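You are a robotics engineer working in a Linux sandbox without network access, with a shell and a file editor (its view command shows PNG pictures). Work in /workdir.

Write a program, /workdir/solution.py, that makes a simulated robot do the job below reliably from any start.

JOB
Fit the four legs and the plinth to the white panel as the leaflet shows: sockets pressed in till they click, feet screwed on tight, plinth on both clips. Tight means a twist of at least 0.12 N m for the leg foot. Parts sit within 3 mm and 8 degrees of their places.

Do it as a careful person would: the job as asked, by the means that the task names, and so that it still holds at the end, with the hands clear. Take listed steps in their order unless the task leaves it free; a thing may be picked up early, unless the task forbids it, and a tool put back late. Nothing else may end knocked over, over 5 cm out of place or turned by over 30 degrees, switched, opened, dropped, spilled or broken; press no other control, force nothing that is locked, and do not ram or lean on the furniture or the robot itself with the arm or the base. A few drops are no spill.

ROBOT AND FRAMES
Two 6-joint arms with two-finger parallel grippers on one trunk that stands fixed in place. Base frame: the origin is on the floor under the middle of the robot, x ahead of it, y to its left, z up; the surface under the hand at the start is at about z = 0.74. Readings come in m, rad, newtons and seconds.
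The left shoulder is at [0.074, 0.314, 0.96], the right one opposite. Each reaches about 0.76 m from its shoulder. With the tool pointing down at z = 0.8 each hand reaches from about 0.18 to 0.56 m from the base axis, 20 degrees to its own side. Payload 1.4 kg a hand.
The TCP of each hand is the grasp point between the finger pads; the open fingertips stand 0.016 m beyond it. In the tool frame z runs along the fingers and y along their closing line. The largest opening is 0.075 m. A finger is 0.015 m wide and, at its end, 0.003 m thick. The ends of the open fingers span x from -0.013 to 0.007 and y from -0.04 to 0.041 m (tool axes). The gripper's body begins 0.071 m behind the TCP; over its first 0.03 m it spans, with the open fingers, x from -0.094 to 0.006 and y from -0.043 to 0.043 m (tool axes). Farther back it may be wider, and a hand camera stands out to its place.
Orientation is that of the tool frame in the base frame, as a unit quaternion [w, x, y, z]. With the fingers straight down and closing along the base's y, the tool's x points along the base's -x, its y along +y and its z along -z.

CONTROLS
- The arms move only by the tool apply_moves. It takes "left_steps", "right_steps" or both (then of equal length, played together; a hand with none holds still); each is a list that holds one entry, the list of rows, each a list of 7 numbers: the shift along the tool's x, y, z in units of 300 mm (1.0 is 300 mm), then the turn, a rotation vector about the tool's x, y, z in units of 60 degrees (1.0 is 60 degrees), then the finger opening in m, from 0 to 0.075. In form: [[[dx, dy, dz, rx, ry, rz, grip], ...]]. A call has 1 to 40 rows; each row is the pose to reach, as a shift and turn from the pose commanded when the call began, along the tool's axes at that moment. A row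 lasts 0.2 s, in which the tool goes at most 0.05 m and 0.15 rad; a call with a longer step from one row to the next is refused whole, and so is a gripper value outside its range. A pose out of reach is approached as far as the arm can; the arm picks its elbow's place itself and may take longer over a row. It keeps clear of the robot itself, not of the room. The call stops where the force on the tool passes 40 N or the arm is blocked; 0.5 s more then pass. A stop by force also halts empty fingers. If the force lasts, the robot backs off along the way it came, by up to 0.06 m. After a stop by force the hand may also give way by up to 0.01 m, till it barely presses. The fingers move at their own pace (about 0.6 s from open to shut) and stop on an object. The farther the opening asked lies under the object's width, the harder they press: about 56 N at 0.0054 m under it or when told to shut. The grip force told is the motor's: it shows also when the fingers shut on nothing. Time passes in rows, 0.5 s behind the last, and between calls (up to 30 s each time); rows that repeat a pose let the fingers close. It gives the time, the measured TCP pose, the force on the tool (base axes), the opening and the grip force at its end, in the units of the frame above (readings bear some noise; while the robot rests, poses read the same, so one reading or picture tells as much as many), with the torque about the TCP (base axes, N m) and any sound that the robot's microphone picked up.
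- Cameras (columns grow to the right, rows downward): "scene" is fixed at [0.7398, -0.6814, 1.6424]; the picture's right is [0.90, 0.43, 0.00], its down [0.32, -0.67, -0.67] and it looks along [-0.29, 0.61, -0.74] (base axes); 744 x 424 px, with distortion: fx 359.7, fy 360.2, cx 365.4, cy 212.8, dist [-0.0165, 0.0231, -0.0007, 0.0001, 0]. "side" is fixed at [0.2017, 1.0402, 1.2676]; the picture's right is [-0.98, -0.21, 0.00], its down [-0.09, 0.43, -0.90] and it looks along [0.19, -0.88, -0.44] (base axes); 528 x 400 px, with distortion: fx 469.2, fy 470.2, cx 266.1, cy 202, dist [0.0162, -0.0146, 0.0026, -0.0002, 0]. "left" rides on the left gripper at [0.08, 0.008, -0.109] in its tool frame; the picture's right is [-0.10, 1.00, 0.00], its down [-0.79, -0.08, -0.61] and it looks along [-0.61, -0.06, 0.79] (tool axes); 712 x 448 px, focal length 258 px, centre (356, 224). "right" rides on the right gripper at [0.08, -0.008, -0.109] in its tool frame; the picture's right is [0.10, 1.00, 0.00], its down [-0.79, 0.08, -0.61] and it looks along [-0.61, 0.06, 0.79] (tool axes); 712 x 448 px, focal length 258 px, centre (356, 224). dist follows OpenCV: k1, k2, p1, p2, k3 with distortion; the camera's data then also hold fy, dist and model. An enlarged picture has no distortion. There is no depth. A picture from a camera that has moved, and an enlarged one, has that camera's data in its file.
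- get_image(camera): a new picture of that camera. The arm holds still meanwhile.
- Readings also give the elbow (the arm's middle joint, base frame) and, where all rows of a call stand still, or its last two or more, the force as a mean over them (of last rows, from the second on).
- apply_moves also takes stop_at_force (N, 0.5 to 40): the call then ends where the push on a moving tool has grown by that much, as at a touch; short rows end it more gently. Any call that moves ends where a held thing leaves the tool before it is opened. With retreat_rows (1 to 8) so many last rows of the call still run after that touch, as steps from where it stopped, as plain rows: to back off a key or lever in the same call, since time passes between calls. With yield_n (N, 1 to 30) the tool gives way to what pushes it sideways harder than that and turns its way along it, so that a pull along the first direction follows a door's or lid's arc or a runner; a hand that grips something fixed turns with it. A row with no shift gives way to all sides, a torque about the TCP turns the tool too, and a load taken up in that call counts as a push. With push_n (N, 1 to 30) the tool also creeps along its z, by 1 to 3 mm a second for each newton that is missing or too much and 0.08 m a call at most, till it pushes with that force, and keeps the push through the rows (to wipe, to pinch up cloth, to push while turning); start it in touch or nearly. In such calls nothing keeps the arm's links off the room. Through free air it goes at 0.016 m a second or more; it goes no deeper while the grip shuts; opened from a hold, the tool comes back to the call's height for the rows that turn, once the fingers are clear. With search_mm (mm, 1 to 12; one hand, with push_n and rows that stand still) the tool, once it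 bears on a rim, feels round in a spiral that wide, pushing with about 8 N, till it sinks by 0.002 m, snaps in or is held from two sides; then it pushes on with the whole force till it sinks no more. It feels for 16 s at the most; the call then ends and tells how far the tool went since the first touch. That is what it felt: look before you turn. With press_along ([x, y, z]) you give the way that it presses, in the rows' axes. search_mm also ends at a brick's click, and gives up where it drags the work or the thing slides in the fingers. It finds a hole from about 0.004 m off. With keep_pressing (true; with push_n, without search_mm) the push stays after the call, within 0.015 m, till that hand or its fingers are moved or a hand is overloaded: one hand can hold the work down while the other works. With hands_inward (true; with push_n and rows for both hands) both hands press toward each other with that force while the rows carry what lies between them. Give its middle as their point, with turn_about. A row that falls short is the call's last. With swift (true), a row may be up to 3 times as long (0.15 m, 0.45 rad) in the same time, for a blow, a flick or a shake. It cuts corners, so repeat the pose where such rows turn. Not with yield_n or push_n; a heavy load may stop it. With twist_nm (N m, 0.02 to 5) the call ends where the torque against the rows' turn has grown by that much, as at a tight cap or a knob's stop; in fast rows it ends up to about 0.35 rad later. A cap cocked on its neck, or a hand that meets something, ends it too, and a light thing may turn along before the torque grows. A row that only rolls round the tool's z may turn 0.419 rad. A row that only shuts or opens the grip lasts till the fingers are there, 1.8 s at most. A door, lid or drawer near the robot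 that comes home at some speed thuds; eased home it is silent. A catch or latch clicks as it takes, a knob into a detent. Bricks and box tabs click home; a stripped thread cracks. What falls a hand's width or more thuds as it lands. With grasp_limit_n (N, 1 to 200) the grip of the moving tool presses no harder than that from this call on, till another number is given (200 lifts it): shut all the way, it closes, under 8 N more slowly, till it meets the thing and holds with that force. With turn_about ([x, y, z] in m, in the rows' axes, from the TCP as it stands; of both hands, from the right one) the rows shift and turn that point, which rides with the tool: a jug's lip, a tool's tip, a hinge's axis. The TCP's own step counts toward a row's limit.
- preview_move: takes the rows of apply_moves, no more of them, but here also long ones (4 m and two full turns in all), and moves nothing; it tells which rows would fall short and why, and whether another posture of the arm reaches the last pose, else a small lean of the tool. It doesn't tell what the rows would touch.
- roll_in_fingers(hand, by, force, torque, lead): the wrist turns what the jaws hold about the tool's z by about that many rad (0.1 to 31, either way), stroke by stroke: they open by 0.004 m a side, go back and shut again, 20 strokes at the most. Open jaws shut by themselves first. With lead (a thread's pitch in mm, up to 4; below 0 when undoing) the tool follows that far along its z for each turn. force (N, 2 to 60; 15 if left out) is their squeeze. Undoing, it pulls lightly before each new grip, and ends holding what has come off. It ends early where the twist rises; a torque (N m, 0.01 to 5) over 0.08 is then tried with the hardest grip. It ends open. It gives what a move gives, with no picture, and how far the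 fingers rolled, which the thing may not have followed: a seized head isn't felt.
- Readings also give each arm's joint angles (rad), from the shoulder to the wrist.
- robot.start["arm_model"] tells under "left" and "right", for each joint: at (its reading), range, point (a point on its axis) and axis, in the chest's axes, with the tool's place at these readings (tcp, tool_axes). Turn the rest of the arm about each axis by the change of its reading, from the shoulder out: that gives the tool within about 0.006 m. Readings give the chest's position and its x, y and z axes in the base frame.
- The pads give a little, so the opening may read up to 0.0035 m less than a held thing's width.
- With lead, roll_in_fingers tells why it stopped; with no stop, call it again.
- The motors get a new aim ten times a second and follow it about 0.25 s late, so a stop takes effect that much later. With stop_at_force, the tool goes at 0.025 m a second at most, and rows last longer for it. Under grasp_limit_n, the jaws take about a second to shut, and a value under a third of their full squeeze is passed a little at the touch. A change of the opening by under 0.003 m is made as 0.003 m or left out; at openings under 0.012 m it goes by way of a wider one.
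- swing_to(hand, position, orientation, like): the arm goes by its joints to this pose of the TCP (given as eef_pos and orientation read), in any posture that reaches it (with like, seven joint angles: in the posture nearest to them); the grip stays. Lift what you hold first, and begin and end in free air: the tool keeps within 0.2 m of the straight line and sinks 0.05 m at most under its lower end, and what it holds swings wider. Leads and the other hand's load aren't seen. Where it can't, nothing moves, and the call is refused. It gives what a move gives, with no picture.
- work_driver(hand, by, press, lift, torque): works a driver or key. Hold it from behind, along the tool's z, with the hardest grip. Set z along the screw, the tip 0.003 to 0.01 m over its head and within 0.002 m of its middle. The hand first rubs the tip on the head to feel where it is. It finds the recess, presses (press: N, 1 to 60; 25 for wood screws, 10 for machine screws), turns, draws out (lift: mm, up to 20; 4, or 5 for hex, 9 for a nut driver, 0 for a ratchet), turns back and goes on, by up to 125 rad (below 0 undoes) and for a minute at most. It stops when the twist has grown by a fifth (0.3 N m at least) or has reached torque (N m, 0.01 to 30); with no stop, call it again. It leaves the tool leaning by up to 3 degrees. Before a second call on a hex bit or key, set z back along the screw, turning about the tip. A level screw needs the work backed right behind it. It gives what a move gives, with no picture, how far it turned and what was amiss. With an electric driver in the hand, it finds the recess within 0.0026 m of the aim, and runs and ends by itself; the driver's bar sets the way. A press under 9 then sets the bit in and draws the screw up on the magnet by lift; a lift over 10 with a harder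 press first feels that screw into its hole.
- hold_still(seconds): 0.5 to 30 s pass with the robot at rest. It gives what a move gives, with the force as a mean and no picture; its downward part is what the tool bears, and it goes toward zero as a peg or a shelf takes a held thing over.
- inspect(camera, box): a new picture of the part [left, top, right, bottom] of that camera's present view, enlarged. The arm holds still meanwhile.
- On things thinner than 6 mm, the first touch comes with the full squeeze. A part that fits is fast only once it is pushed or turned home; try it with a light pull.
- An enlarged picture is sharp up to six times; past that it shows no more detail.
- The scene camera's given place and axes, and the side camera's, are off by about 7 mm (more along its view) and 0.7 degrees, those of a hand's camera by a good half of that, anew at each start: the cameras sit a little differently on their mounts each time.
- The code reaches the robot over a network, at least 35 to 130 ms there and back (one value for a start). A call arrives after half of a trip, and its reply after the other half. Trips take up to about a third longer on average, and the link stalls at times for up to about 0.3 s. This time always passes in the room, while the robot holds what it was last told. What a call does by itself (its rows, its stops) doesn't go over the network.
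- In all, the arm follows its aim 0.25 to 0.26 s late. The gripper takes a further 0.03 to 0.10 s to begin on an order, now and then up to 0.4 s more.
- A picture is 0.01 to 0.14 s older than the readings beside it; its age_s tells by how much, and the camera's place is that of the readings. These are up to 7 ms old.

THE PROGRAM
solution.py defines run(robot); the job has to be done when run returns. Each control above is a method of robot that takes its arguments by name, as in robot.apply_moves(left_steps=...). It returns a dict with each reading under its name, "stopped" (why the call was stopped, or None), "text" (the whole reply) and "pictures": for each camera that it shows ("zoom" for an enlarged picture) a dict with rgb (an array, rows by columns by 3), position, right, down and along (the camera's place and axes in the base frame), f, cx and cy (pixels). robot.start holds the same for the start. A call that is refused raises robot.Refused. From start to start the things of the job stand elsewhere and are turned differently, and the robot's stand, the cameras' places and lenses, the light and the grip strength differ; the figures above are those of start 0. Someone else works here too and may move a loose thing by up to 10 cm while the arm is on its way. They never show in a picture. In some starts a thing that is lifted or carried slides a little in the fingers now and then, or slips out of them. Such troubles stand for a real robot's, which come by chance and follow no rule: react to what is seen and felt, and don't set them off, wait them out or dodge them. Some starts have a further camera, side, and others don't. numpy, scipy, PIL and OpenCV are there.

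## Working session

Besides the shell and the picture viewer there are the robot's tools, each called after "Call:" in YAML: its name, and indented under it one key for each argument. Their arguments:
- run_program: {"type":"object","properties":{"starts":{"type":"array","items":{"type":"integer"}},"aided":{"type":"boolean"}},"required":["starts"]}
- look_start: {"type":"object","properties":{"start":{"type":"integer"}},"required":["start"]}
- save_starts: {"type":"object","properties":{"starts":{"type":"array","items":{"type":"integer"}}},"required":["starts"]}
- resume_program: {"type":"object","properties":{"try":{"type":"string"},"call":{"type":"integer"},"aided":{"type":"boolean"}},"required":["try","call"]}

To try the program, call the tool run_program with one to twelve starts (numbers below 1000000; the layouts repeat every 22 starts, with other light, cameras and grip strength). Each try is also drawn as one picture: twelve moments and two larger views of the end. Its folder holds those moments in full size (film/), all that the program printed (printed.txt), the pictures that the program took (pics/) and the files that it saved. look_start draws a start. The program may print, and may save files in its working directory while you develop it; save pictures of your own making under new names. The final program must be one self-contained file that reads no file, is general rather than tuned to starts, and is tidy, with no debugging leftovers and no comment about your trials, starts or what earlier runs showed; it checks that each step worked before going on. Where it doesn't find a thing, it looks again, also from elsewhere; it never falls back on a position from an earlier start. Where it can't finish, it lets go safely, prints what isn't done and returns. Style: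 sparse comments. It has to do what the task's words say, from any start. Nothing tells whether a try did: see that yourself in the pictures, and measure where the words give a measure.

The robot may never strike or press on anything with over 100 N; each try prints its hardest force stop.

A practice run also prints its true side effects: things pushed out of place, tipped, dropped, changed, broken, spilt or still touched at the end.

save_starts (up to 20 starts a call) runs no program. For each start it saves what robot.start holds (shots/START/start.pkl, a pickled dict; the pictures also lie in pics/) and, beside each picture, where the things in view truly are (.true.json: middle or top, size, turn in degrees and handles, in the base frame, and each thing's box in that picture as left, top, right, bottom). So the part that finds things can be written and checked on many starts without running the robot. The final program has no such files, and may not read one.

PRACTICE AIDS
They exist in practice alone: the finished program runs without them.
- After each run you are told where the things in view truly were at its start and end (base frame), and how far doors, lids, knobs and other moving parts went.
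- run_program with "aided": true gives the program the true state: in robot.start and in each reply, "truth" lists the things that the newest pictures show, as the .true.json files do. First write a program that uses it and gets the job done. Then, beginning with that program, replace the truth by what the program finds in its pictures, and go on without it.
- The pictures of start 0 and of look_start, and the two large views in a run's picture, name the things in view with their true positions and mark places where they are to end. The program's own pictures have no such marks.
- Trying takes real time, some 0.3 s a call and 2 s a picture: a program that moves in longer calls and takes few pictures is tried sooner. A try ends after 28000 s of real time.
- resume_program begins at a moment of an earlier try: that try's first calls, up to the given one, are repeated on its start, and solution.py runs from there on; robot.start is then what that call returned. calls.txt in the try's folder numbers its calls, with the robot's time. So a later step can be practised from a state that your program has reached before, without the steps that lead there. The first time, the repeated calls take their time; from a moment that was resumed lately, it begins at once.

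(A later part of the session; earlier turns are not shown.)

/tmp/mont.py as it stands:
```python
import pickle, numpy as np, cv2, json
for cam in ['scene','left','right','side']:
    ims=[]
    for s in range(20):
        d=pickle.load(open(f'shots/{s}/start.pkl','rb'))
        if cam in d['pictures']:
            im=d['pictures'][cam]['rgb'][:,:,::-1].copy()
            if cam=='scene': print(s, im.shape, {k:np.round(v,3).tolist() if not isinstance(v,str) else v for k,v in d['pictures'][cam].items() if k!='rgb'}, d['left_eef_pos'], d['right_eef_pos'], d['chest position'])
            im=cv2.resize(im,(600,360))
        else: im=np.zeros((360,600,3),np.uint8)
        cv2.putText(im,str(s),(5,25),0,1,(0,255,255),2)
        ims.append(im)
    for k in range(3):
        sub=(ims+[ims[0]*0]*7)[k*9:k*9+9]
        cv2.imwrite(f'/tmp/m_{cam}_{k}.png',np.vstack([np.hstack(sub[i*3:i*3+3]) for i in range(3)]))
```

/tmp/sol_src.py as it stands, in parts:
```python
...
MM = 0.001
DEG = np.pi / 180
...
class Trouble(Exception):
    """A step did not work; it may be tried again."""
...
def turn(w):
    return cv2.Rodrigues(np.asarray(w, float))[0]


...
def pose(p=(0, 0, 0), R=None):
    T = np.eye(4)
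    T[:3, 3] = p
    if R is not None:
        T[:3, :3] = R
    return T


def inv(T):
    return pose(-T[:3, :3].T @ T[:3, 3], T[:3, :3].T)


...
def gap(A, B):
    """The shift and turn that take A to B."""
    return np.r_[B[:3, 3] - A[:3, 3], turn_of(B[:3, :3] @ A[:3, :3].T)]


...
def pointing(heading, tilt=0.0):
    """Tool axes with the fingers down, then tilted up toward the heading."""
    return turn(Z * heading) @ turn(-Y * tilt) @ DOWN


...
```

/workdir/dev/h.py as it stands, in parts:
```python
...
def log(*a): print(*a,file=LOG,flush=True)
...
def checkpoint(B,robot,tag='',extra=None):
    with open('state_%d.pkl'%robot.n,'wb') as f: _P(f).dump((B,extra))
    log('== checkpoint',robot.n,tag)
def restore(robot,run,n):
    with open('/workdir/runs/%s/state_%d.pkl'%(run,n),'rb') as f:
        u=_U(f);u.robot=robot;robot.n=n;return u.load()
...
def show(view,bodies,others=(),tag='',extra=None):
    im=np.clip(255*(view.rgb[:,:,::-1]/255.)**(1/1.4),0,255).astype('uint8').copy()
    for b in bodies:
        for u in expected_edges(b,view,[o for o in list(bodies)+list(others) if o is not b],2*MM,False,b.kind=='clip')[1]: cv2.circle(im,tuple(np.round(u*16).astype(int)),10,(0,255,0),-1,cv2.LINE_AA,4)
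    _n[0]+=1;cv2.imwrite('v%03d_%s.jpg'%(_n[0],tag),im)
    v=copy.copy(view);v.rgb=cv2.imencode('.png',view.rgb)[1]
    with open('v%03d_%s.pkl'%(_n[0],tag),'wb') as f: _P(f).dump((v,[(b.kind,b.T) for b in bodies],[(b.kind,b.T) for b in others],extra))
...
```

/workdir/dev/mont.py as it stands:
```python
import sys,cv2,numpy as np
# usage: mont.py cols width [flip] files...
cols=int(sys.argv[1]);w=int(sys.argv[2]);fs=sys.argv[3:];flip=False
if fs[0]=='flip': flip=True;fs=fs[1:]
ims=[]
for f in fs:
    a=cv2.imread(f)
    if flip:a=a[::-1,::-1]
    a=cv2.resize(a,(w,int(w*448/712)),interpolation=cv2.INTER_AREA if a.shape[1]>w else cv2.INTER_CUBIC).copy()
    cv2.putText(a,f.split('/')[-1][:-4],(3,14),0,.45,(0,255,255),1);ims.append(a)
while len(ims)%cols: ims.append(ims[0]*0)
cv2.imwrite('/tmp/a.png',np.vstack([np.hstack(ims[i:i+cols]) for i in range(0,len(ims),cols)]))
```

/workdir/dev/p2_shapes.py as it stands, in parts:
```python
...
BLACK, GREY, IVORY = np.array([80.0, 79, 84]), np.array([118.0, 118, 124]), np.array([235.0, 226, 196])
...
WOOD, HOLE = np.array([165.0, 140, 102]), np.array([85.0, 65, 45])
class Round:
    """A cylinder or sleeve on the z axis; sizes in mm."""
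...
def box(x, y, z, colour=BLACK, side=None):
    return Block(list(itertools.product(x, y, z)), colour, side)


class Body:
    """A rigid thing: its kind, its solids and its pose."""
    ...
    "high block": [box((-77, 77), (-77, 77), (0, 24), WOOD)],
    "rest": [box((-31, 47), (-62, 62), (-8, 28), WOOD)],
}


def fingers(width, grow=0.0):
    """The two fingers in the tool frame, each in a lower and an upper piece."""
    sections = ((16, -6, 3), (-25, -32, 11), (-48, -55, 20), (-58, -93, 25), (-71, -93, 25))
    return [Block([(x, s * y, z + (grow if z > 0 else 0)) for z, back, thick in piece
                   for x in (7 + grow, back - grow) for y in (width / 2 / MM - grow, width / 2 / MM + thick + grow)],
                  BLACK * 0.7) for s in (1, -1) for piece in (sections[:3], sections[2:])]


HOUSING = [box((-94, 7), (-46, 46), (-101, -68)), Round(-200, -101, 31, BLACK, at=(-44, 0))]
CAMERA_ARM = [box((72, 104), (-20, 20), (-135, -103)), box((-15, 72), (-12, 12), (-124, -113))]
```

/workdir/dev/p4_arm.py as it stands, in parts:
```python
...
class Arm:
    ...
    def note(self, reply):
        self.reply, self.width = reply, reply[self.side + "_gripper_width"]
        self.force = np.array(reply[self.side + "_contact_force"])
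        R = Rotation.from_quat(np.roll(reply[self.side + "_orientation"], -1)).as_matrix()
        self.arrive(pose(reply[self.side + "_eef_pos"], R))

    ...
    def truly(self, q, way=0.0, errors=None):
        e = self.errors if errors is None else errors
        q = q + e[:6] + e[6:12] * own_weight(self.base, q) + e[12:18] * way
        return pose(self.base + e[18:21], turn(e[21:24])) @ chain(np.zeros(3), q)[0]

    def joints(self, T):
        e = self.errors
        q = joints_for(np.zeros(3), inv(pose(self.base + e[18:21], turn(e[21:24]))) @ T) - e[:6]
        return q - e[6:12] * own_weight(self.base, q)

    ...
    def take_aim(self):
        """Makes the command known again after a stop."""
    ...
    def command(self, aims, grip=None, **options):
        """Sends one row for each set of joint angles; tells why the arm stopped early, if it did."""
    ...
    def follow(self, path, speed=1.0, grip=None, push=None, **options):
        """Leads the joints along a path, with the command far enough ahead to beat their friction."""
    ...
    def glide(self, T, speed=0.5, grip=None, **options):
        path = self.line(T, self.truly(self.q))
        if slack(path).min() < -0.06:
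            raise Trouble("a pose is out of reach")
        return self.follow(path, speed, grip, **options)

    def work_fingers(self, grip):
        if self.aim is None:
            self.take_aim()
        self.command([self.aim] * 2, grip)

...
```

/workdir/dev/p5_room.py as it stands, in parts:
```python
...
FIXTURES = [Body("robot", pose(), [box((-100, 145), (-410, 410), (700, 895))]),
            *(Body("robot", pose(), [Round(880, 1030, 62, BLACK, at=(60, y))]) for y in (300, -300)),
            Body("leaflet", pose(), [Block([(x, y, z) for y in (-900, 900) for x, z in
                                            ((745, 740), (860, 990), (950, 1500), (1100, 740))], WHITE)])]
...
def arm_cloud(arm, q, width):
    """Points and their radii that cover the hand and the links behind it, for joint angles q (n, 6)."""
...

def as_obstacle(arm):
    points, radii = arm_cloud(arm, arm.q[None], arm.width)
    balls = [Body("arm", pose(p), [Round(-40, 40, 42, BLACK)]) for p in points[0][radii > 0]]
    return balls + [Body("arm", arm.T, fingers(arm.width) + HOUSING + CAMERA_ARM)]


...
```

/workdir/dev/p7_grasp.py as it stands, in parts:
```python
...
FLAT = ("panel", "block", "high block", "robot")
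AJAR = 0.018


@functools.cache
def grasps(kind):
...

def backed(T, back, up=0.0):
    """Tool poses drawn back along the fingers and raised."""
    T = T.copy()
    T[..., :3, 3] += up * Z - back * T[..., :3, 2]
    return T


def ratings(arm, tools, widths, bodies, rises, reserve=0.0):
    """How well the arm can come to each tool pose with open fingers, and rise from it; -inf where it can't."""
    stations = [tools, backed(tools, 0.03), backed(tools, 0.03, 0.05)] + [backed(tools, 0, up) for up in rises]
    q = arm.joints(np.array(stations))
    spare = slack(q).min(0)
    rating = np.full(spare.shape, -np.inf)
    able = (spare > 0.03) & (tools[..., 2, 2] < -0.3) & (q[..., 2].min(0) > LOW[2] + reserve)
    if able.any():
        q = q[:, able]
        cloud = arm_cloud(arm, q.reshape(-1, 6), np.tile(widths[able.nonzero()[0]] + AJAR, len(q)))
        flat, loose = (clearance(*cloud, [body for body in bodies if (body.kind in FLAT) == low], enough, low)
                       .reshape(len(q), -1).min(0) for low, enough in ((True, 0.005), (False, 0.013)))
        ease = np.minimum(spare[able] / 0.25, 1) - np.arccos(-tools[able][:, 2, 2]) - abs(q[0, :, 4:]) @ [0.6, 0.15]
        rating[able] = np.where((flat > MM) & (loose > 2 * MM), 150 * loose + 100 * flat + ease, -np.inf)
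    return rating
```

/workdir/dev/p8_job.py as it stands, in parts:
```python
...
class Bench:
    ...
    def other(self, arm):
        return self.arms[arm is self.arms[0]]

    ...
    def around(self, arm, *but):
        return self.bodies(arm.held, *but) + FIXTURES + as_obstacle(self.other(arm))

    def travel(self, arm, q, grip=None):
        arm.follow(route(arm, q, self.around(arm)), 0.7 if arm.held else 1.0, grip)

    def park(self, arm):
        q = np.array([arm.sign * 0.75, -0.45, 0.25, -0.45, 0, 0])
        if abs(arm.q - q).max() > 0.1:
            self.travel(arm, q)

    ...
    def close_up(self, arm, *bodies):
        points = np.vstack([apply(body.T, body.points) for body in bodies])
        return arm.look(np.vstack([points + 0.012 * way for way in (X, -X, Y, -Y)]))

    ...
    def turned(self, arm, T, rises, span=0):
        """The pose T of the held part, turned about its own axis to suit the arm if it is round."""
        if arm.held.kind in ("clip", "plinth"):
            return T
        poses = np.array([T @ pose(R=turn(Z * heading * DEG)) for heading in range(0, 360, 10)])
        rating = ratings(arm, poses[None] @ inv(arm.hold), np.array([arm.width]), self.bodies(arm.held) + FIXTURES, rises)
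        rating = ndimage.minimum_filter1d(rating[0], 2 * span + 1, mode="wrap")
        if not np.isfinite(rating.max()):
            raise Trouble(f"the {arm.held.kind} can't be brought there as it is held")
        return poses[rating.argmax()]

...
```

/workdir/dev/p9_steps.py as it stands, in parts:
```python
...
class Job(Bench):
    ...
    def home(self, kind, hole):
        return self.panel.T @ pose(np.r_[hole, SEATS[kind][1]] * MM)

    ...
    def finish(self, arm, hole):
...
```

```bash
cd /workdir/dev; python3 - <<'E'
s=open('p7_grasp.py').read()
s=s.replace('''def ratings(arm, tools, widths, bodies, rises, reserve=0.0):
    """How well the arm can come to each tool pose with open fingers, and rise from it; -inf where it can't."""
    stations = [tools, backed(tools, 0.03), backed(tools, 0.03, 0.05)] + [backed(tools, 0, up) for up in rises]
    q = arm.joints(np.array(stations))
''','''def ratings(arm, tools, widths, bodies, rises=(), reserve=0.0, approach=APPROACH):
    """How well the arm can come to each tool pose with open fingers, and rise from it; -inf where it can't."""
    q = arm.joints(np.array([backed(tools, *way) for way in [(0, 0), *approach, *((0, up) for up in rises)]]))
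''')
s=s.replace("np.tile(widths[able.nonzero()[0]] + AJAR, len(q))","np.tile(np.broadcast_to(widths, len(tools))[able.nonzero()[0]] + AJAR, len(q))")
s=s.replace("AJAR = 0.018\n","""AJAR = 0.018
# The last stations on the way to a grasp: back along the fingers, and up.
APPROACH, FROM_THE_SIDE = ((0.03, 0), (0.03, 0.05)), ((0.025, 0), (0.05, 0))
""")
s=s.replace('''def backed(T''','''def round_grasps(places, beyond):
    """Tool poses round a part's axis, 10 degrees apart: one row for each tilt and height."""
    return np.array([[pose(height * MM * Z, pointing(heading * DEG, tilt * DEG)) @ pose(np.array([2, 0, -beyond]) * MM)
                      for heading in range(0, 360, 10)] for tilt, height in places])


TUBE_HOLDS = round_grasps(itertools.product((-70, -62, -54, -46, 70), (60, 72, 84)), 7)
FOOT_TURNS = round_grasps([(tilt, 38) for tilt in (0, 8, 16, 24, 32, 40, 48, 56, 64, 72)], 4)


def backed(T''')
open('p7_grasp.py','w').write(s)
s=open('p5_room.py').read()
s=s.replace('''def as_obstacle(arm):
    points, radii = arm_cloud(arm, arm.q[None], arm.width)
    balls = [Body("arm", pose(p), [Round(-40, 40, 42, BLACK)]) for p in points[0][radii > 0]]
    return balls + [Body("arm", arm.T, fingers(arm.width) + HOUSING + CAMERA_ARM)]''','''def as_obstacle(arm, q, width):
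    points, radii = arm_cloud(arm, q[None], width)
    links = [Body("link", pose(p)) for p in points[0][radii > 0]]
    return links + [Body("hand", arm.truly(q), fingers(width) + HOUSING + CAMERA_ARM)]''')
open('p5_room.py','w').write(s)
s=open('p2_shapes.py').read()
s=s.replace('''    "rest": [box((-31, 47), (-62, 62), (-8, 28), WOOD)],
''','''    "rest": [box((-31, 47), (-62, 62), (-8, 28), WOOD)],
    "link": [Round(-40, 40, 42, BLACK)],
''')
open('p2_shapes.py','w').write(s)
s=open('p8_job.py').read()
s=s.replace('''        return self.bodies(arm.held, *but) + FIXTURES + as_obstacle(self.other(arm))''','''        other = self.other(arm)
        return self.bodies(arm.held, *but) + FIXTURES + as_obstacle(other, other.q, other.width)''')
s=s.replace("np.array([arm.width]), self.bodies","arm.width, self.bodies")
open('p8_job.py','w').write(s)
s=open('p4_arm.py').read()
s=s.replace('''    def work_fingers(self, grip):
        if self.aim is None:
            self.take_aim()
        self.command([self.aim] * 2, grip)''','''    def work_fingers(self, grip, **options):
        if self.aim is None:
            self.take_aim()
        self.command([self.aim] * 2, grip, **options)''')
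open('p4_arm.py','w').write(s)
s=open('p9_steps.py').read()
s+='''
    # Screwing.

    def swing(self, arm, frame, start, end, push=None):
        """Leads the hand round the frame's axis from one heading to another."""
        headings = np.linspace(start, end, int(abs(end - start) / 8) + 2)[1:]
        path = arm.joints(np.array([frame @ pose(R=turn(Z * heading * DEG)) for heading in headings]) @ inv(arm.hold))
        arm.follow(path, 1.0 if push is None else 0.9, push=push)

    def plan_tightening(self, hole):
        """The hand that holds the tube and its pose; the grasp of the other hand and its middle heading."""
        leg, best = self.legs[hole], (-np.inf,)
        holds, turns = self.home("tube", hole) @ TUBE_HOLDS, self.home("foot", hole) @ FOOT_TURNS
        for holder in self.arms:
            turner = self.other(holder)
            first = ratings(holder, holds, 0.034, self.bodies(leg["tube"]) + FIXTURES, (), 0.2, FROM_THE_SIDE)
            for at in zip(*np.unravel_index(np.argsort(-first, None)[:25], first.shape)):
                if first[at] > best[0] - 0.5:
                    bodies = self.bodies(*leg.values()) + FIXTURES + as_obstacle(holder, holder.joints(holds[at]), 0.04)
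                    second = ratings(turner, turns, 0.051, bodies, (), 0.2, FROM_THE_SIDE)
                    second = ndimage.minimum_filter1d(second, 5, mode="wrap")
                    row, heading = np.unravel_index(second.argmax(), second.shape)
                    value = min(first[at], second.max()) + 0.1 * (first[at] + second.max())
                    if value > best[0]:
                        best = value, holder, TUBE_HOLDS[at], FOOT_TURNS[row, 0], 10 * heading
                        log("  tightening", holder.side, at, "%.2f %.2f" % (first[at], second.max()), row, heading)
        if not np.isfinite(best[0]):
            raise Trouble("the hands find no room to tighten the foot")
        return best[1:]
'''
open('p9_steps.py','w').write(s)
E
cat > e8.py <<'E'
def truths(robot,at,tag=''):
    robot.get_image(camera='scene')
    t={t['name']:t for t in robot.truth if np.hypot(t['centre'][0]-at[0],t['centre'][1]-at[1])<0.03}
    g=lambda n,k:t.get(n,{}).get(k,np.nan)
    log('   T',tag,g('leg foot','centre'),'foot',g('leg foot','yaw'),'tube',g('leg tube','yaw'),g('leg tube','tilt'),'socket',g('leg socket','yaw'),'rel',(g('leg foot','yaw')-g('leg tube','yaw')+180)%360-180)
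def run2(robot):
    B,(home,z)=restore(robot,'029_start3',521);arm=[a for a in B.arms if a.held][0];hole=(-95,-100)
    at=home[:3,3]
    B.swing(arm,home,45,-45,-10*Z);B.finish(arm,hole);B.park(arm)
    truths(robot,at,'begin')
    holder,hold,tool,mid=B.plan_tightening(hole);turner=B.other(holder);leg=B.legs[hole]
    T=B.home('tube',hole)@hold
    B.travel(holder,holder.joints(backed(T,0.05)),0.052)
    v=B.close_up(holder,*leg.values());show(v,list(leg.values()),[B.panel],'holder')
    holder.glide(T,0.3);log('holder miss',gap(T,holder.T)*1e3)
    holder.work_fingers(0.0,grasp_limit_n=4);log('holder',holder.width,holder.reply[holder.side+'_finger_force'])
    frame=B.home('foot',hole);turner.hold=inv(tool)
    T=frame@pose(R=turn(Z*(mid+22)*DEG))@tool
    B.travel(turner,turner.joints(backed(T,0.05)),0.069)
    v=B.close_up(turner,leg['foot']);show(v,list(leg.values()),[B.panel],'turner')
    turner.glide(T,0.3);log('turner miss',gap(T,turner.T)*1e3)
    checkpoint(B,robot,'both',(holder.side,frame,mid))
    truths(robot,at,'both')
    for F in (4,4,6,6,9,9,12,16,200,200,200):
        holder.work_fingers(0.0,grasp_limit_n=F);turner.work_fingers(0.0)
        h0,t0=holder.T,turner.T
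        B.swing(turner,frame,mid+22,mid-22,0*Z)
        holder.note(turner.reply)
        log('F',F,'grip',holder.reply[holder.side+'_finger_force'],holder.width,'turner',(gap(t0,turner.T)[3:]/DEG).round(1),((turner.tip-frame[:3,3])*1e3).round(1),'holder',(gap(h0,holder.T)*1e3).round(1),turner.reply[turner.side+'_torque'],turner.reply[holder.side+'_torque'])
        turner.work_fingers(0.066);truths(robot,at)
        B.swing(turner,frame,mid-22,mid+22)
E
cd ..; python3 dev/build.py h.py e8.py
```

```text
1684 lines
```

Call:
resume_program:
  try: "029_start3"
  call: 521
  aided: true

```text
start 3: the program ran to its end; ended at 882 s after 84 calls; force stops 0; side effects: lg tube2 is still touched; picture: runs/031_start3/film.png
truly, at the start (base frame, m): leg tube middle [0.367, 0.498, 0.803], turned 76.0 degrees; leg tube middle [0.538, 0.553, 0.803], turned -91.0 degrees; leg tube middle [0.558, 0.332, 0.803], turned 159.0 degrees; leg tube middle [0.435, 0.505, 0.803], turned -42.0 degrees; plinth clip middle [0.622, 0.422, 0.748], turned 1.0 degrees; plinth clip middle [0.537, 0.405, 0.748], turned -128.0 degrees; plinth board middle [0.495, -0.309, 0.82], turned 175.0 degrees; leg socket middle [0.293, 0.571, 0.76], turned 16.0 degrees; leg socket middle [0.299, 0.324, 0.761], turned 38.0 degrees; leg socket middle [0.444, 0.414, 0.767], turned -90.0 degrees; leg socket middle [0.3, 0.408, 0.761], turned 172.0 degrees; leg foot middle [0.338, -0.126, 0.762], turned -115.0 degrees; leg foot middle [0.547, -0.414, 0.762], turned -106.0 degrees; leg foot middle [0.337, -0.213, 0.762], turned -71.0 degrees; leg foot middle [0.636, -0.115, 0.762], turned -154.0 degrees; end unit floor middle [0.46, 0.1, 0.749], turned -90.0 degrees
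truly, at the end (base frame, m): leg tube middle [0.526, 0.202, 0.825], turned 36.0 degrees; leg tube middle [0.538, 0.553, 0.803], turned -91.0 degrees; leg tube middle [0.365, 0.003, 0.826], turned 128.0 degrees; leg tube middle [0.524, 0.002, 0.825], turned -104.0 degrees; plinth clip middle [0.622, 0.422, 0.748], turned 1.0 degrees; plinth clip middle [0.537, 0.405, 0.748], turned -128.0 degrees; plinth board middle [0.495, -0.309, 0.82], turned 175.0 degrees; leg socket middle [0.524, 0.002, 0.767], turned -66.0 degrees; leg socket middle [0.364, 0.004, 0.768], turned -60.0 degrees; leg socket middle [0.527, 0.202, 0.767], turned -119.0 degrees; leg socket middle [0.367, 0.204, 0.768], turned 151.0 degrees; leg foot middle [0.366, 0.001, 0.887], turned 110.0 degrees; leg foot middle [0.547, -0.414, 0.762], turned -106.0 degrees; leg foot middle [0.337, -0.213, 0.762], turned -71.0 degrees; leg foot middle [0.636, -0.115, 0.762], turned -154.0 degrees; end unit floor middle [0.461, 0.102, 0.749], turned -91.0 degrees
```

```bash
cd /workdir/runs/031_start3; cut -c1-220 log.txt | head -70
```

```text
check foot 0.66 62 [ 3.3  1.3 -1.  48.7 -6.7  1.9]
   T begin [0.365, 0.0, 0.886] foot -158.0 tube -164.0 0 socket -58.0 rel 6.0
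  tightening left (np.int64(11), np.int64(6)) 1.95 1.59 3 6
  tightening left (np.int64(10), np.int64(6)) 1.95 2.21 6 6
  tightening right (np.int64(10), np.int64(30)) 1.98 2.18 6 30
holder miss [-0.1851 -2.6924 -1.4138 -3.6831 -0.5801  1.2788]
  #535 t773 apply_moves {'grasp_limit_n': 4} 
holder 0.0333 6.3
turner miss [-2.4228 -0.0248 -1.5673  7.4108  8.0939 -4.1744]
== checkpoint 538 both
   T both [0.364, 0.0, 0.886] foot -158.0 tube -163.0 0 socket -58.0 rel 5.0
  #540 t781 apply_moves {'grasp_limit_n': 4} 
F 4 grip 3.6 0.0333 turner [ -0.3   0.1 -43.5] [1.2 0.  0.8] holder [ 0.1  0.1 -0.  -0.7  0.4 -1.6] [-0.05, -0.08, 0.21] [-0.1, -0.02, -0.06]
   T  [0.364, 0.001, 0.886] foot 159.0 tube 174.0 0 socket -58.0 rel -15.0
  #546 t791 apply_moves {'grasp_limit_n': 4} 
F 4 grip 3.1 0.0333 turner [ -0.1  -0.2 -43.6] [ 1.8 -0.2  1.8] holder [-0.1 -0.   0.  -0.7  0.4 -1.6] [0.03, -0.03, 0.18] [-0.11, -0.11, -0.06]
   T  [0.365, 0.0, 0.886] foot 115.0 tube 131.0 0 socket -58.0 rel -16.0
  #552 t801 apply_moves {'grasp_limit_n': 6} 
F 6 grip 3.6 0.0333 turner [ -0.1  -0.2 -43.4] [2.2 1.4 0.8] holder [ 0.2  0.1 -0.1  0.9  1.6  0.3] [0.09, -0.03, 0.15] [-0.03, -0.01, -0.06]
   T  [0.365, 0.0, 0.886] foot 72.0 tube 88.0 0 socket -58.0 rel -16.0
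  #558 t810 apply_moves {'grasp_limit_n': 6} 
F 6 grip 4.8 0.0337 turner [ -0.2  -0.2 -43.4] [1.1 1.2 0. ] holder [ 0.3 -0.  -0.2  1.3 -3.   0.6] [-0.04, 0.02, 0.12] [0.01, 0.02, -0.08]
   T  [0.365, -0.001, 0.886] foot 29.0 tube 45.0 0 socket -58.0 rel -16.0
  #564 t820 apply_moves {'grasp_limit_n': 9} 
F 9 grip 9.5 0.0333 turner [ -0.3   0.2 -43.1] [2.2 1.5 0.2] holder [ 0.6  0.4 -0.  -1.6  4.1 -3. ] [0.0, -0.05, 0.24] [-0.02, -0.04, -0.17]
   T  [0.366, 0.0, 0.886] foot -14.0 tube 4.0 0 socket -58.0 rel -18.0
  #570 t829 apply_moves {'grasp_limit_n': 9} 
F 9 grip 9.4 0.0333 turner [ -0.5   0.3 -43. ] [ 1.8  2.6 -0. ] holder [ 0.9 -0.5  0.2 -1.6  1.9 -5.6] [0.05, -0.02, 0.3] [-0.01, -0.04, -0.18]
   T  [0.366, 0.0, 0.886] foot -56.0 tube -38.0 1 socket -58.0 rel -18.0
  #576 t838 apply_moves {'grasp_limit_n': 12} 
F 12 grip 8.8 0.0333 turner [ -0.1   0.4 -42.8] [ 2.6  0.9 -0.2] holder [ 0.   0.1 -0.  -2.   2.9  1.6] [-0.04, 0.0, 0.28] [0.02, -0.06, -0.19]
   T  [0.366, -0.001, 0.886] foot -98.0 tube -80.0 1 socket -58.0 rel -18.0
  #582 t848 apply_moves {'grasp_limit_n': 16} 
F 16 grip 14.7 0.0329 turner [ -0.4   0.8 -42.4] [ 1.5  1.1 -0.4] holder [ 0.6 -0.7 -0.2 -1.2  2.6 -6.5] [-0.12, 0.07, 0.51] [0.05, -0.14, -0.39]
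   T  [0.366, -0.001, 0.886] foot -140.0 tube -122.0 1 socket -58.0 rel -18.0
  #588 t856 apply_moves {'grasp_limit_n': 200} 
F 200 grip 46.5 0.0326 turner [ -0.8   2.1 -39.8] [3.7 2.8 0.5] holder [  1.6  -0.    0.3 -12.   25.9 -28.7] [-0.12, 0.18, 0.91] [-0.11, -0.11, -0.78]
   T  [0.367, -0.001, 0.887] foot -177.0 tube -159.0 1 socket -58.0 rel -18.0
  #594 t865 apply_moves {'grasp_limit_n': 200} 
F 200 grip 46.8 0.0326 turner [ -1.5   2.4 -38.7] [4.3 3.  0.1] holder [  3.1  -1.1   0.3 -15.2  31.6 -37.8] [-0.27, 0.21, 1.23] [-0.04, -0.28, -1.04]
   T  [0.367, 0.0, 0.887] foot 147.0 tube 165.0 2 socket -59.0 rel -18.0
  #600 t874 apply_moves {'grasp_limit_n': 200} 
F 200 grip 45.0 0.0322 turner [ -0.9   2.1 -39.8] [ 3.3  3.9 -0.1] holder [  2.4  -0.8   0.1 -14.9  27.4 -31.6] [-0.17, 0.08, 1.11] [-0.11, -0.17, -0.85]
   T  [0.366, 0.001, 0.887] foot 110.0 tube 128.0 2 socket -60.0 rel -18.0
```

```bash
cd /workdir/runs/031_start3; python3 ../../dev/mont.py 2 712 v00*.jpg film/06*.png; ls film
```

```text
00_744s.png
01_763s.png
02_788s.png
03_798s.png
04_807s.png
05_817s.png
06_835s.png
07_844s.png
08_852s.png
09_861s.png
10_880s.png
11_882s.png
```

View /tmp/a.png

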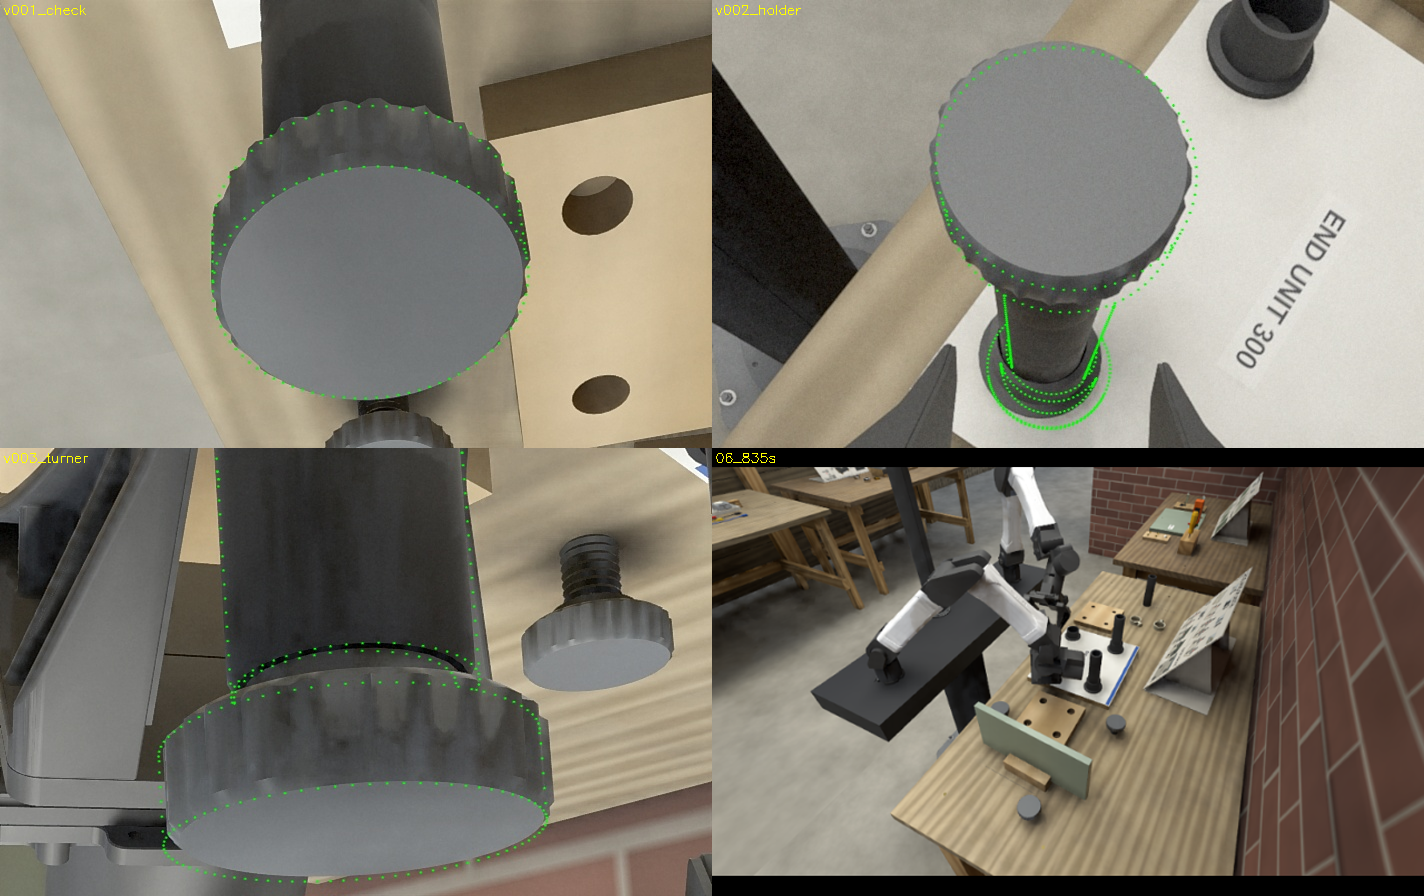

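```bash
cd /workdir/dev; wc -l *.py; cat p1_math.py p2_shapes.py
```

```text
     7 build.py
    18 e1.py
    11 e2.py
    31 e3.py
    18 e4.py
    28 e5.py
     5 e6.py
     8 e7.py
    31 e8.py
    58 h.py
    21 lay.py
    74 lib0.py
    12 mont.py
   171 p1_math.py
   160 p2_shapes.py
   174 p3_vision.py
   247 p4_arm.py
   102 p5_room.py
   275 p6_find.py
    66 p7_grasp.py
   235 p8_job.py
   161 p9_steps.py
    33 tools.py
    60 x1.py
    18 x10.py
    14 x11.py
    13 x12.py
    22 x13.py
     5 x14.py
    13 x15.py
    11 x16.py
    53 x17.py
    15 x18.py
    12 x19.py
    13 x2.py
    13 x20.py
    16 x21.py
    17 x22.py
    39 x23.py
    42 x3.py
    10 x4.py
    12 x5.py
    14 x6.py
    20 x7.py
    13 x8.py
    15 x9.py
  2406 total
"""Fits four legs and a plinth to the panel: sockets, tubes, clips, feet, plinth."""
import copy
import functools
import itertools

import cv2
import numpy as np
from scipy import ndimage
from scipy.linalg import block_diag
from scipy.optimize import least_squares
from scipy.spatial import ConvexHull
from scipy.spatial.transform import Rotation

MM = 0.001
DEG = np.pi / 180
TABLE = 0.74
X, Y, Z = np.eye(3)


class Trouble(Exception):
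    """A step did not work; it may be tried again."""


class Lost(Trouble):
    """A part is not where it was thought to be."""


class Slipped(Lost):
    """The held part has left the fingers."""


# ---------------------------------------------------------------- poses

def norm(v):
    return np.linalg.norm(v, axis=-1)


def unit(v):
    return v / np.maximum(norm(v), 1e-12)[..., None]


def turn(w):
    return cv2.Rodrigues(np.asarray(w, float))[0]


def turn_of(R):
    return Rotation.from_matrix(R[..., :3, :3]).as_rotvec()


def pose(p=(0, 0, 0), R=None):
    T = np.eye(4)
    T[:3, 3] = p
    if R is not None:
        T[:3, :3] = R
    return T


def inv(T):
    return pose(-T[:3, :3].T @ T[:3, 3], T[:3, :3].T)


def apply(T, points):
    return np.asarray(points, float) @ T[:3, :3].T + T[:3, 3]


def nudged(T, shift=(0, 0, 0), w=(0, 0, 0)):
    """T shifted and turned about its own origin, along the world's axes."""
    return pose(T[:3, 3] + shift, turn(w) @ T[:3, :3])


def gap(A, B):
    """The shift and turn that take A to B."""
    return np.r_[B[:3, 3] - A[:3, 3], turn_of(B[:3, :3] @ A[:3, :3].T)]


def between(A, B, t):
    d = gap(A, B) * t
    return nudged(A, d[:3], d[3:])


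def onto(a, b):
    """The shortest turn that takes direction a to b."""
    c = np.cross(a, b)
    return (unit(c) if norm(c) > 1e-9 else X) * np.arctan2(norm(c), a @ b)


def lean(T):
    return np.arccos(np.clip(T[2, 2], -1, 1))


def wrap(angle):
    return (angle + np.pi) % (2 * np.pi) - np.pi


def ring(n):
    t = np.arange(n) * 2 * np.pi / n
    return np.c_[np.cos(t), np.sin(t), np.zeros(n)]


# ---------------------------------------------------------------- arm kinematics

DOWN = np.diag([-1.0, 1.0, -1.0])
LINKS = np.array([[0, 0, 0], [0.02, 0, 0], [0, 0, 0.264], [0.245, 0, 0.06], [0, 0, -0.074], [0, 0, 0]])
AXES = [2, 1, 1, 1, 0, 2]
TCP = np.array([0.044, 0, 0.1663])
LOW = np.array([-2.0, -1.1, -1.17, -2.9, -1.4, -1.95])
HIGH = np.array([2.0, 1.9, 1.36, -0.15, 1.4, 1.95])
STIFFNESS = np.array([80.0, 80, 80, 10, 10, 10])


def pointing(heading, tilt=0.0):
    """Tool axes with the fingers down, then tilted up toward the heading."""
    return turn(Z * heading) @ turn(-Y * tilt) @ DOWN


def chain(base, q):
    """Tool poses, joint places and joint axes for joint angles q (..., 6)."""
    q = np.asarray(q, float)
    R = np.broadcast_to(np.eye(3), q.shape[:-1] + (3, 3)).copy()
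    p = base
    places, axes = [], []
    for i, k in enumerate(AXES):
        p = p + R @ LINKS[i]
        places.append(p)
        axes.append(R[..., k].copy())
        c, s = np.cos(q[..., i, None]), np.sin(q[..., i, None])
        a, b = R[..., (k + 1) % 3].copy(), R[..., (k + 2) % 3].copy()
        R[..., (k + 1) % 3], R[..., (k + 2) % 3] = c * a + s * b, c * b - s * a
    T = np.zeros(q.shape[:-1] + (4, 4))
    T[..., :3, :3] = R @ DOWN
    T[..., :3, 3] = p + T[..., :3, :3] @ TCP
    T[..., 3, 3] = 1
    return T, np.stack(places, -2), np.stack(axes, -2)


def joints_for(base, T):
    """Joint angles for tool poses T (..., 4, 4); NaN out of reach."""
    R = T[..., :3, :3]
    w = T[..., :3, 3] - R @ TCP - base
    yaw = np.arctan2(w[..., 1], w[..., 0])
    c, s = np.cos(yaw)[..., None], np.sin(yaw)[..., None]
    M = R @ DOWN
    m0, m1 = c * M[..., 0, :] + s * M[..., 1, :], c * M[..., 1, :] - s * M[..., 0, :]
    pitch = np.arctan2(m0[..., 2], M[..., 2, 2])
    r = np.hypot(w[..., 0], w[..., 1]) - LINKS[1, 0] - LINKS[4, 2] * np.sin(pitch)
    h = w[..., 2] - LINKS[4, 2] * np.cos(pitch)
    upper, fore = norm(LINKS[2:4])
    cos = (r * r + h * h - upper ** 2 - fore ** 2) / (2 * upper * fore)
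    bend = np.arccos(np.where(abs(cos) <= 1, cos, np.nan))
    shoulder = np.arctan2(r, h) - np.arctan2(fore * np.sin(bend), upper + fore * cos)
    elbow = bend - np.arctan2(LINKS[3, 0], LINKS[3, 2])
    return np.stack([yaw, shoulder, elbow, pitch - shoulder - elbow,
                     np.arcsin(np.clip(-m1[..., 2], -1, 1)), np.arctan2(m1[..., 0], m1[..., 1])], -1)


def slack(q):
    """How far the joints stay from their ends; below zero where q can't be had."""
    return np.nan_to_num(np.minimum(q - LOW, HIGH - q), nan=-9.0).min(-1)


def own_weight(base, q):
    """Rough torque of the arm's own weight on each joint."""
    T, places, axes = chain(base, q)
    middles = [(places[..., i, :] + places[..., i + 1, :]) / 2 for i in (1, 2, 3, 4)]
    middles.append(places[..., 5, :] + 0.07 * T[..., :3, 2])
    torque = np.zeros(np.shape(q))
    for i, (weight, middle) in enumerate(zip((14.4, 9.6, 4.6, 3.9, 5.9), middles), 2):
        arm = middle[..., None, :] - places[..., :i, :]
        torque[..., :i] += weight * (arm[..., 0] * axes[..., :i, 1] - arm[..., 1] * axes[..., :i, 0])
    return torque


# ---------------------------------------------------------------- shapes

BLACK, GREY, IVORY = np.array([80.0, 79, 84]), np.array([118.0, 118, 124]), np.array([235.0, 226, 196])
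WHITE, BLUE, GREEN = np.array([240.0, 238, 232]), np.array([65.0, 95, 170]), np.array([175.0, 195, 165])
WOOD, HOLE = np.array([165.0, 140, 102]), np.array([85.0, 65, 45])


class Round:
    """A cylinder or sleeve on the z axis; sizes in mm."""

    def __init__(self, low, high, outer, colour, inner=0.0, at=(0, 0)):
        self.low, self.high, self.outer, self.inner = (v * MM for v in (low, high, outer, inner))
        self.colour, self.side, self.at = colour, colour * 0.55, np.r_[at, 0] * MM

    def hit(self, o, d):
        """Distance along each ray from o, the surface's normal, and how much light gets there."""
        o = o - self.at
        a, b = (d[:, :2] ** 2).sum(1) + 1e-12, d[:, :2] @ o[:2]

        def span(r):
            root = b * b - a * (o[:2] @ o[:2] - r * r)
            root = np.sqrt(np.where(root > 0, root, np.nan))
            return (-b - root) / a, (-b + root) / a

        t0, t1 = (self.low - o[2]) / (d[:, 2] + 1e-12), (self.high - o[2]) / (d[:, 2] + 1e-12)
        near, far = span(self.outer)
        cap = np.minimum(t0, t1)
        t, out = np.maximum(near, cap), np.minimum(far, np.maximum(t0, t1))
        wall, bore = near > cap, np.zeros(len(d), bool)
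        if self.inner:
            near, far = span(self.inner)
            bore = (near < t) & (far > t)
            t = np.where(bore, far, t)
        t = np.where((t < out) & (t > 0), t, np.inf)
        radial = unit((o + np.minimum(t, 9)[:, None] * d) * [1, 1, 0]) * np.where(bore, -1, 1)[:, None]
        return t, np.where((wall | bore)[:, None], radial, -np.sign(d[:, 2:]) * Z), np.where(bore, 0.7, 1.0)

    def edges(self, eye, step):
        points, tangents = [], []
        heights = (self.high, self.low) if self.high - self.low > MM else (self.high,)
        for r in filter(None, (self.outer, self.inner)):
            c = ring(int(np.clip(2 * np.pi * r / step, 14, 90)))
            points += [c * r + Z * z for z in heights]
            tangents += [np.cross(Z, c)] * len(heights)
        eye = (eye - self.at) * [1, 1, 0]
        if norm(eye) > self.outer and self.high - self.low > 2 * step:
            z = np.arange(self.low + step, self.high - step / 2, step)[:, None]
            for sign in (1, -1):
                points.append(turn(Z * sign * np.arccos(self.outer / norm(eye))) @ unit(eye) * self.outer + z * Z)
                tangents.append(Z + 0 * z)
        return np.vstack(points) + self.at, np.vstack(tangents)

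    def distance(self, p):
        r = np.hypot(p[..., 0] - self.at[0], p[..., 1] - self.at[1]) - self.outer
        h = np.maximum(self.low - p[..., 2], p[..., 2] - self.high)
        return np.hypot(np.maximum(r, 0), np.maximum(h, 0)) + np.minimum(np.maximum(r, h), 0)

    @functools.cache
    def skin(self, step):
        heights = np.linspace(self.low, self.high, int((self.high - self.low) / step) + 2)
        return np.vstack([ring(14) * self.outer + Z * z for z in heights]) + self.at


class Block:
    """The convex hull of some corners; sizes in mm."""

    def __init__(self, corners, colour, side=None):
        self.corners = np.array(corners, float) * MM
        self.colour, self.side = colour, colour * 0.6 if side is None else side
        self.planes = np.unique(ConvexHull(self.corners).equations.round(7) + 0.0, axis=0)
        on = abs(self.corners @ self.planes[:, :3].T + self.planes[:, 3]) < 1e-6
        self.lines = [(self.corners[i], self.corners[j]) for i, j in itertools.combinations(range(len(on)), 2)
                      if (on[i] & on[j]).sum() > 1]
        self.known = {}

    def hit(self, o, d):
        rate = d @ self.planes[:, :3].T + 1e-12
        t = -(self.planes[:, :3] @ o + self.planes[:, 3]) / rate
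        entry = np.where(rate < 0, t, -np.inf)
        near, far = entry.max(1), np.where(rate > 0, t, np.inf).min(1)
        return np.where((near < far) & (near > 0), near, np.inf), self.planes[entry.argmax(1), :3], np.ones(len(d))

    def edges(self, eye, step):
        if step not in self.known:
            points, tangents = [np.zeros((0, 3))], [np.zeros((0, 3))]
            for a, b in self.lines:
                n = min(int(norm(b - a) / step + 0.5), 50)
                points.append(a + (np.arange(n)[:, None] + 1) / (n + 1) * (b - a))
                tangents.append(np.tile(unit(b - a), (n, 1)))
            self.known[step] = np.vstack(points), np.vstack(tangents)
        return self.known[step]

    def distance(self, p):
        return (p @ self.planes[:, :3].T + self.planes[:, 3]).max(-1)

    def skin(self, step):
        return np.vstack([self.corners, self.edges(None, step)[0]])


def box(x, y, z, colour=BLACK, side=None):
    return Block(list(itertools.product(x, y, z)), colour, side)


class Body:
    """A rigid thing: its kind, its solids and its pose."""

    def __init__(self, kind, T, solids=None):
        self.kind, self.T, self.solids = kind, T, solids or SHAPES[kind]
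        self.fitted = False
        self.points = np.vstack([s.skin(10 * MM) for s in self.solids])
        self.centre = (self.points.min(0) + self.points.max(0)) / 2
        self.radius = norm(self.points - self.centre).max()

    @property
    def middle(self):
        return apply(self.T, self.centre)

    def distance(self, points):
        local = apply(inv(self.T), points)
        return np.min([s.distance(local) for s in self.solids], 0)


HOLES = [(65, 100), (65, -100), (-95, 100), (-95, -100)]
PEG, SOCKET_FLOOR, SOCKET_TOP, TUBE_TOP, CLIP_TOP, STEM, FOOT_TOP = 11, 15, 41, 126, 16, 24, 44
SLOT_HEIGHT, PLINTH_TOP = 40, 145

SHAPES = {
    "panel": [box((-135, 135), (-150, 150), (-18, 0), WHITE, WOOD * 0.9),
              box((123, 133), (-148, 148), (0, 0.02), BLUE)] + [Round(0, 0.02, 7.7, HOLE, at=at) for at in HOLES],
    "socket": [Round(0, PEG, 7, BLACK), Round(PEG, SOCKET_FLOOR, 27.9, BLACK),
               Round(SOCKET_FLOOR, SOCKET_TOP, 21.45, BLACK, 18.4)],
    "tube": [Round(0, 94, 16.9, BLACK), Round(94, TUBE_TOP, 16.9, BLACK, 11.65)],
    "clip": [Round(0, CLIP_TOP, 21, IVORY, 18.5), box((20, 31.5), (-4, 4), (0, CLIP_TOP), IVORY),
             Block([(x, s * y, z) for x in (31.5, 34.5) for s in (1, -1)
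                    for y, z in ((5, 0), (10, 5), (10, 11), (5, 16))], IVORY)],
    "foot": [Round(0, STEM, 9.6, BLACK), Round(STEM, 32, 15, BLACK), Round(32, FOOT_TOP, 25.5, GREY)],
    "plinth": [box((0, 16), (-150, 150), (0, PLINTH_TOP), GREEN)] + [
        box(x, (c + s * y0, c + s * y1), (SLOT_HEIGHT - h, SLOT_HEIGHT + h))
        for c in (100, -100) for s in (1, -1)
        for x, y0, y1, h in (((-7.8, -5.2), 5.6, 14.2, 17.7), ((-5.2, 0), 11.5, 14.2, 17.7),
                             ((-1.3, 0), 14.2, 25.8, 9.8))],
    "block": [box((-77, 77), (-77, 77), (0, 18), WOOD)],
    "high block": [box((-77, 77), (-77, 77), (0, 24), WOOD)],
    "rest": [box((-31, 47), (-62, 62), (-8, 28), WOOD)],
    "link": [Round(-40, 40, 42, BLACK)],
}


def fingers(width, grow=0.0):
    """The two fingers in the tool frame, each in a lower and an upper piece."""
    sections = ((16, -6, 3), (-25, -32, 11), (-48, -55, 20), (-58, -93, 25), (-71, -93, 25))
    return [Block([(x, s * y, z + (grow if z > 0 else 0)) for z, back, thick in piece
                   for x in (7 + grow, back - grow) for y in (width / 2 / MM - grow, width / 2 / MM + thick + grow)],
                  BLACK * 0.7) for s in (1, -1) for piece in (sections[:3], sections[2:])]


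HOUSING = [box((-94, 7), (-46, 46), (-101, -68)), Round(-200, -101, 31, BLACK, at=(-44, 0))]
CAMERA_ARM = [box((72, 104), (-20, 20), (-135, -103)), box((-15, 72), (-12, 12), (-124, -113))]
```

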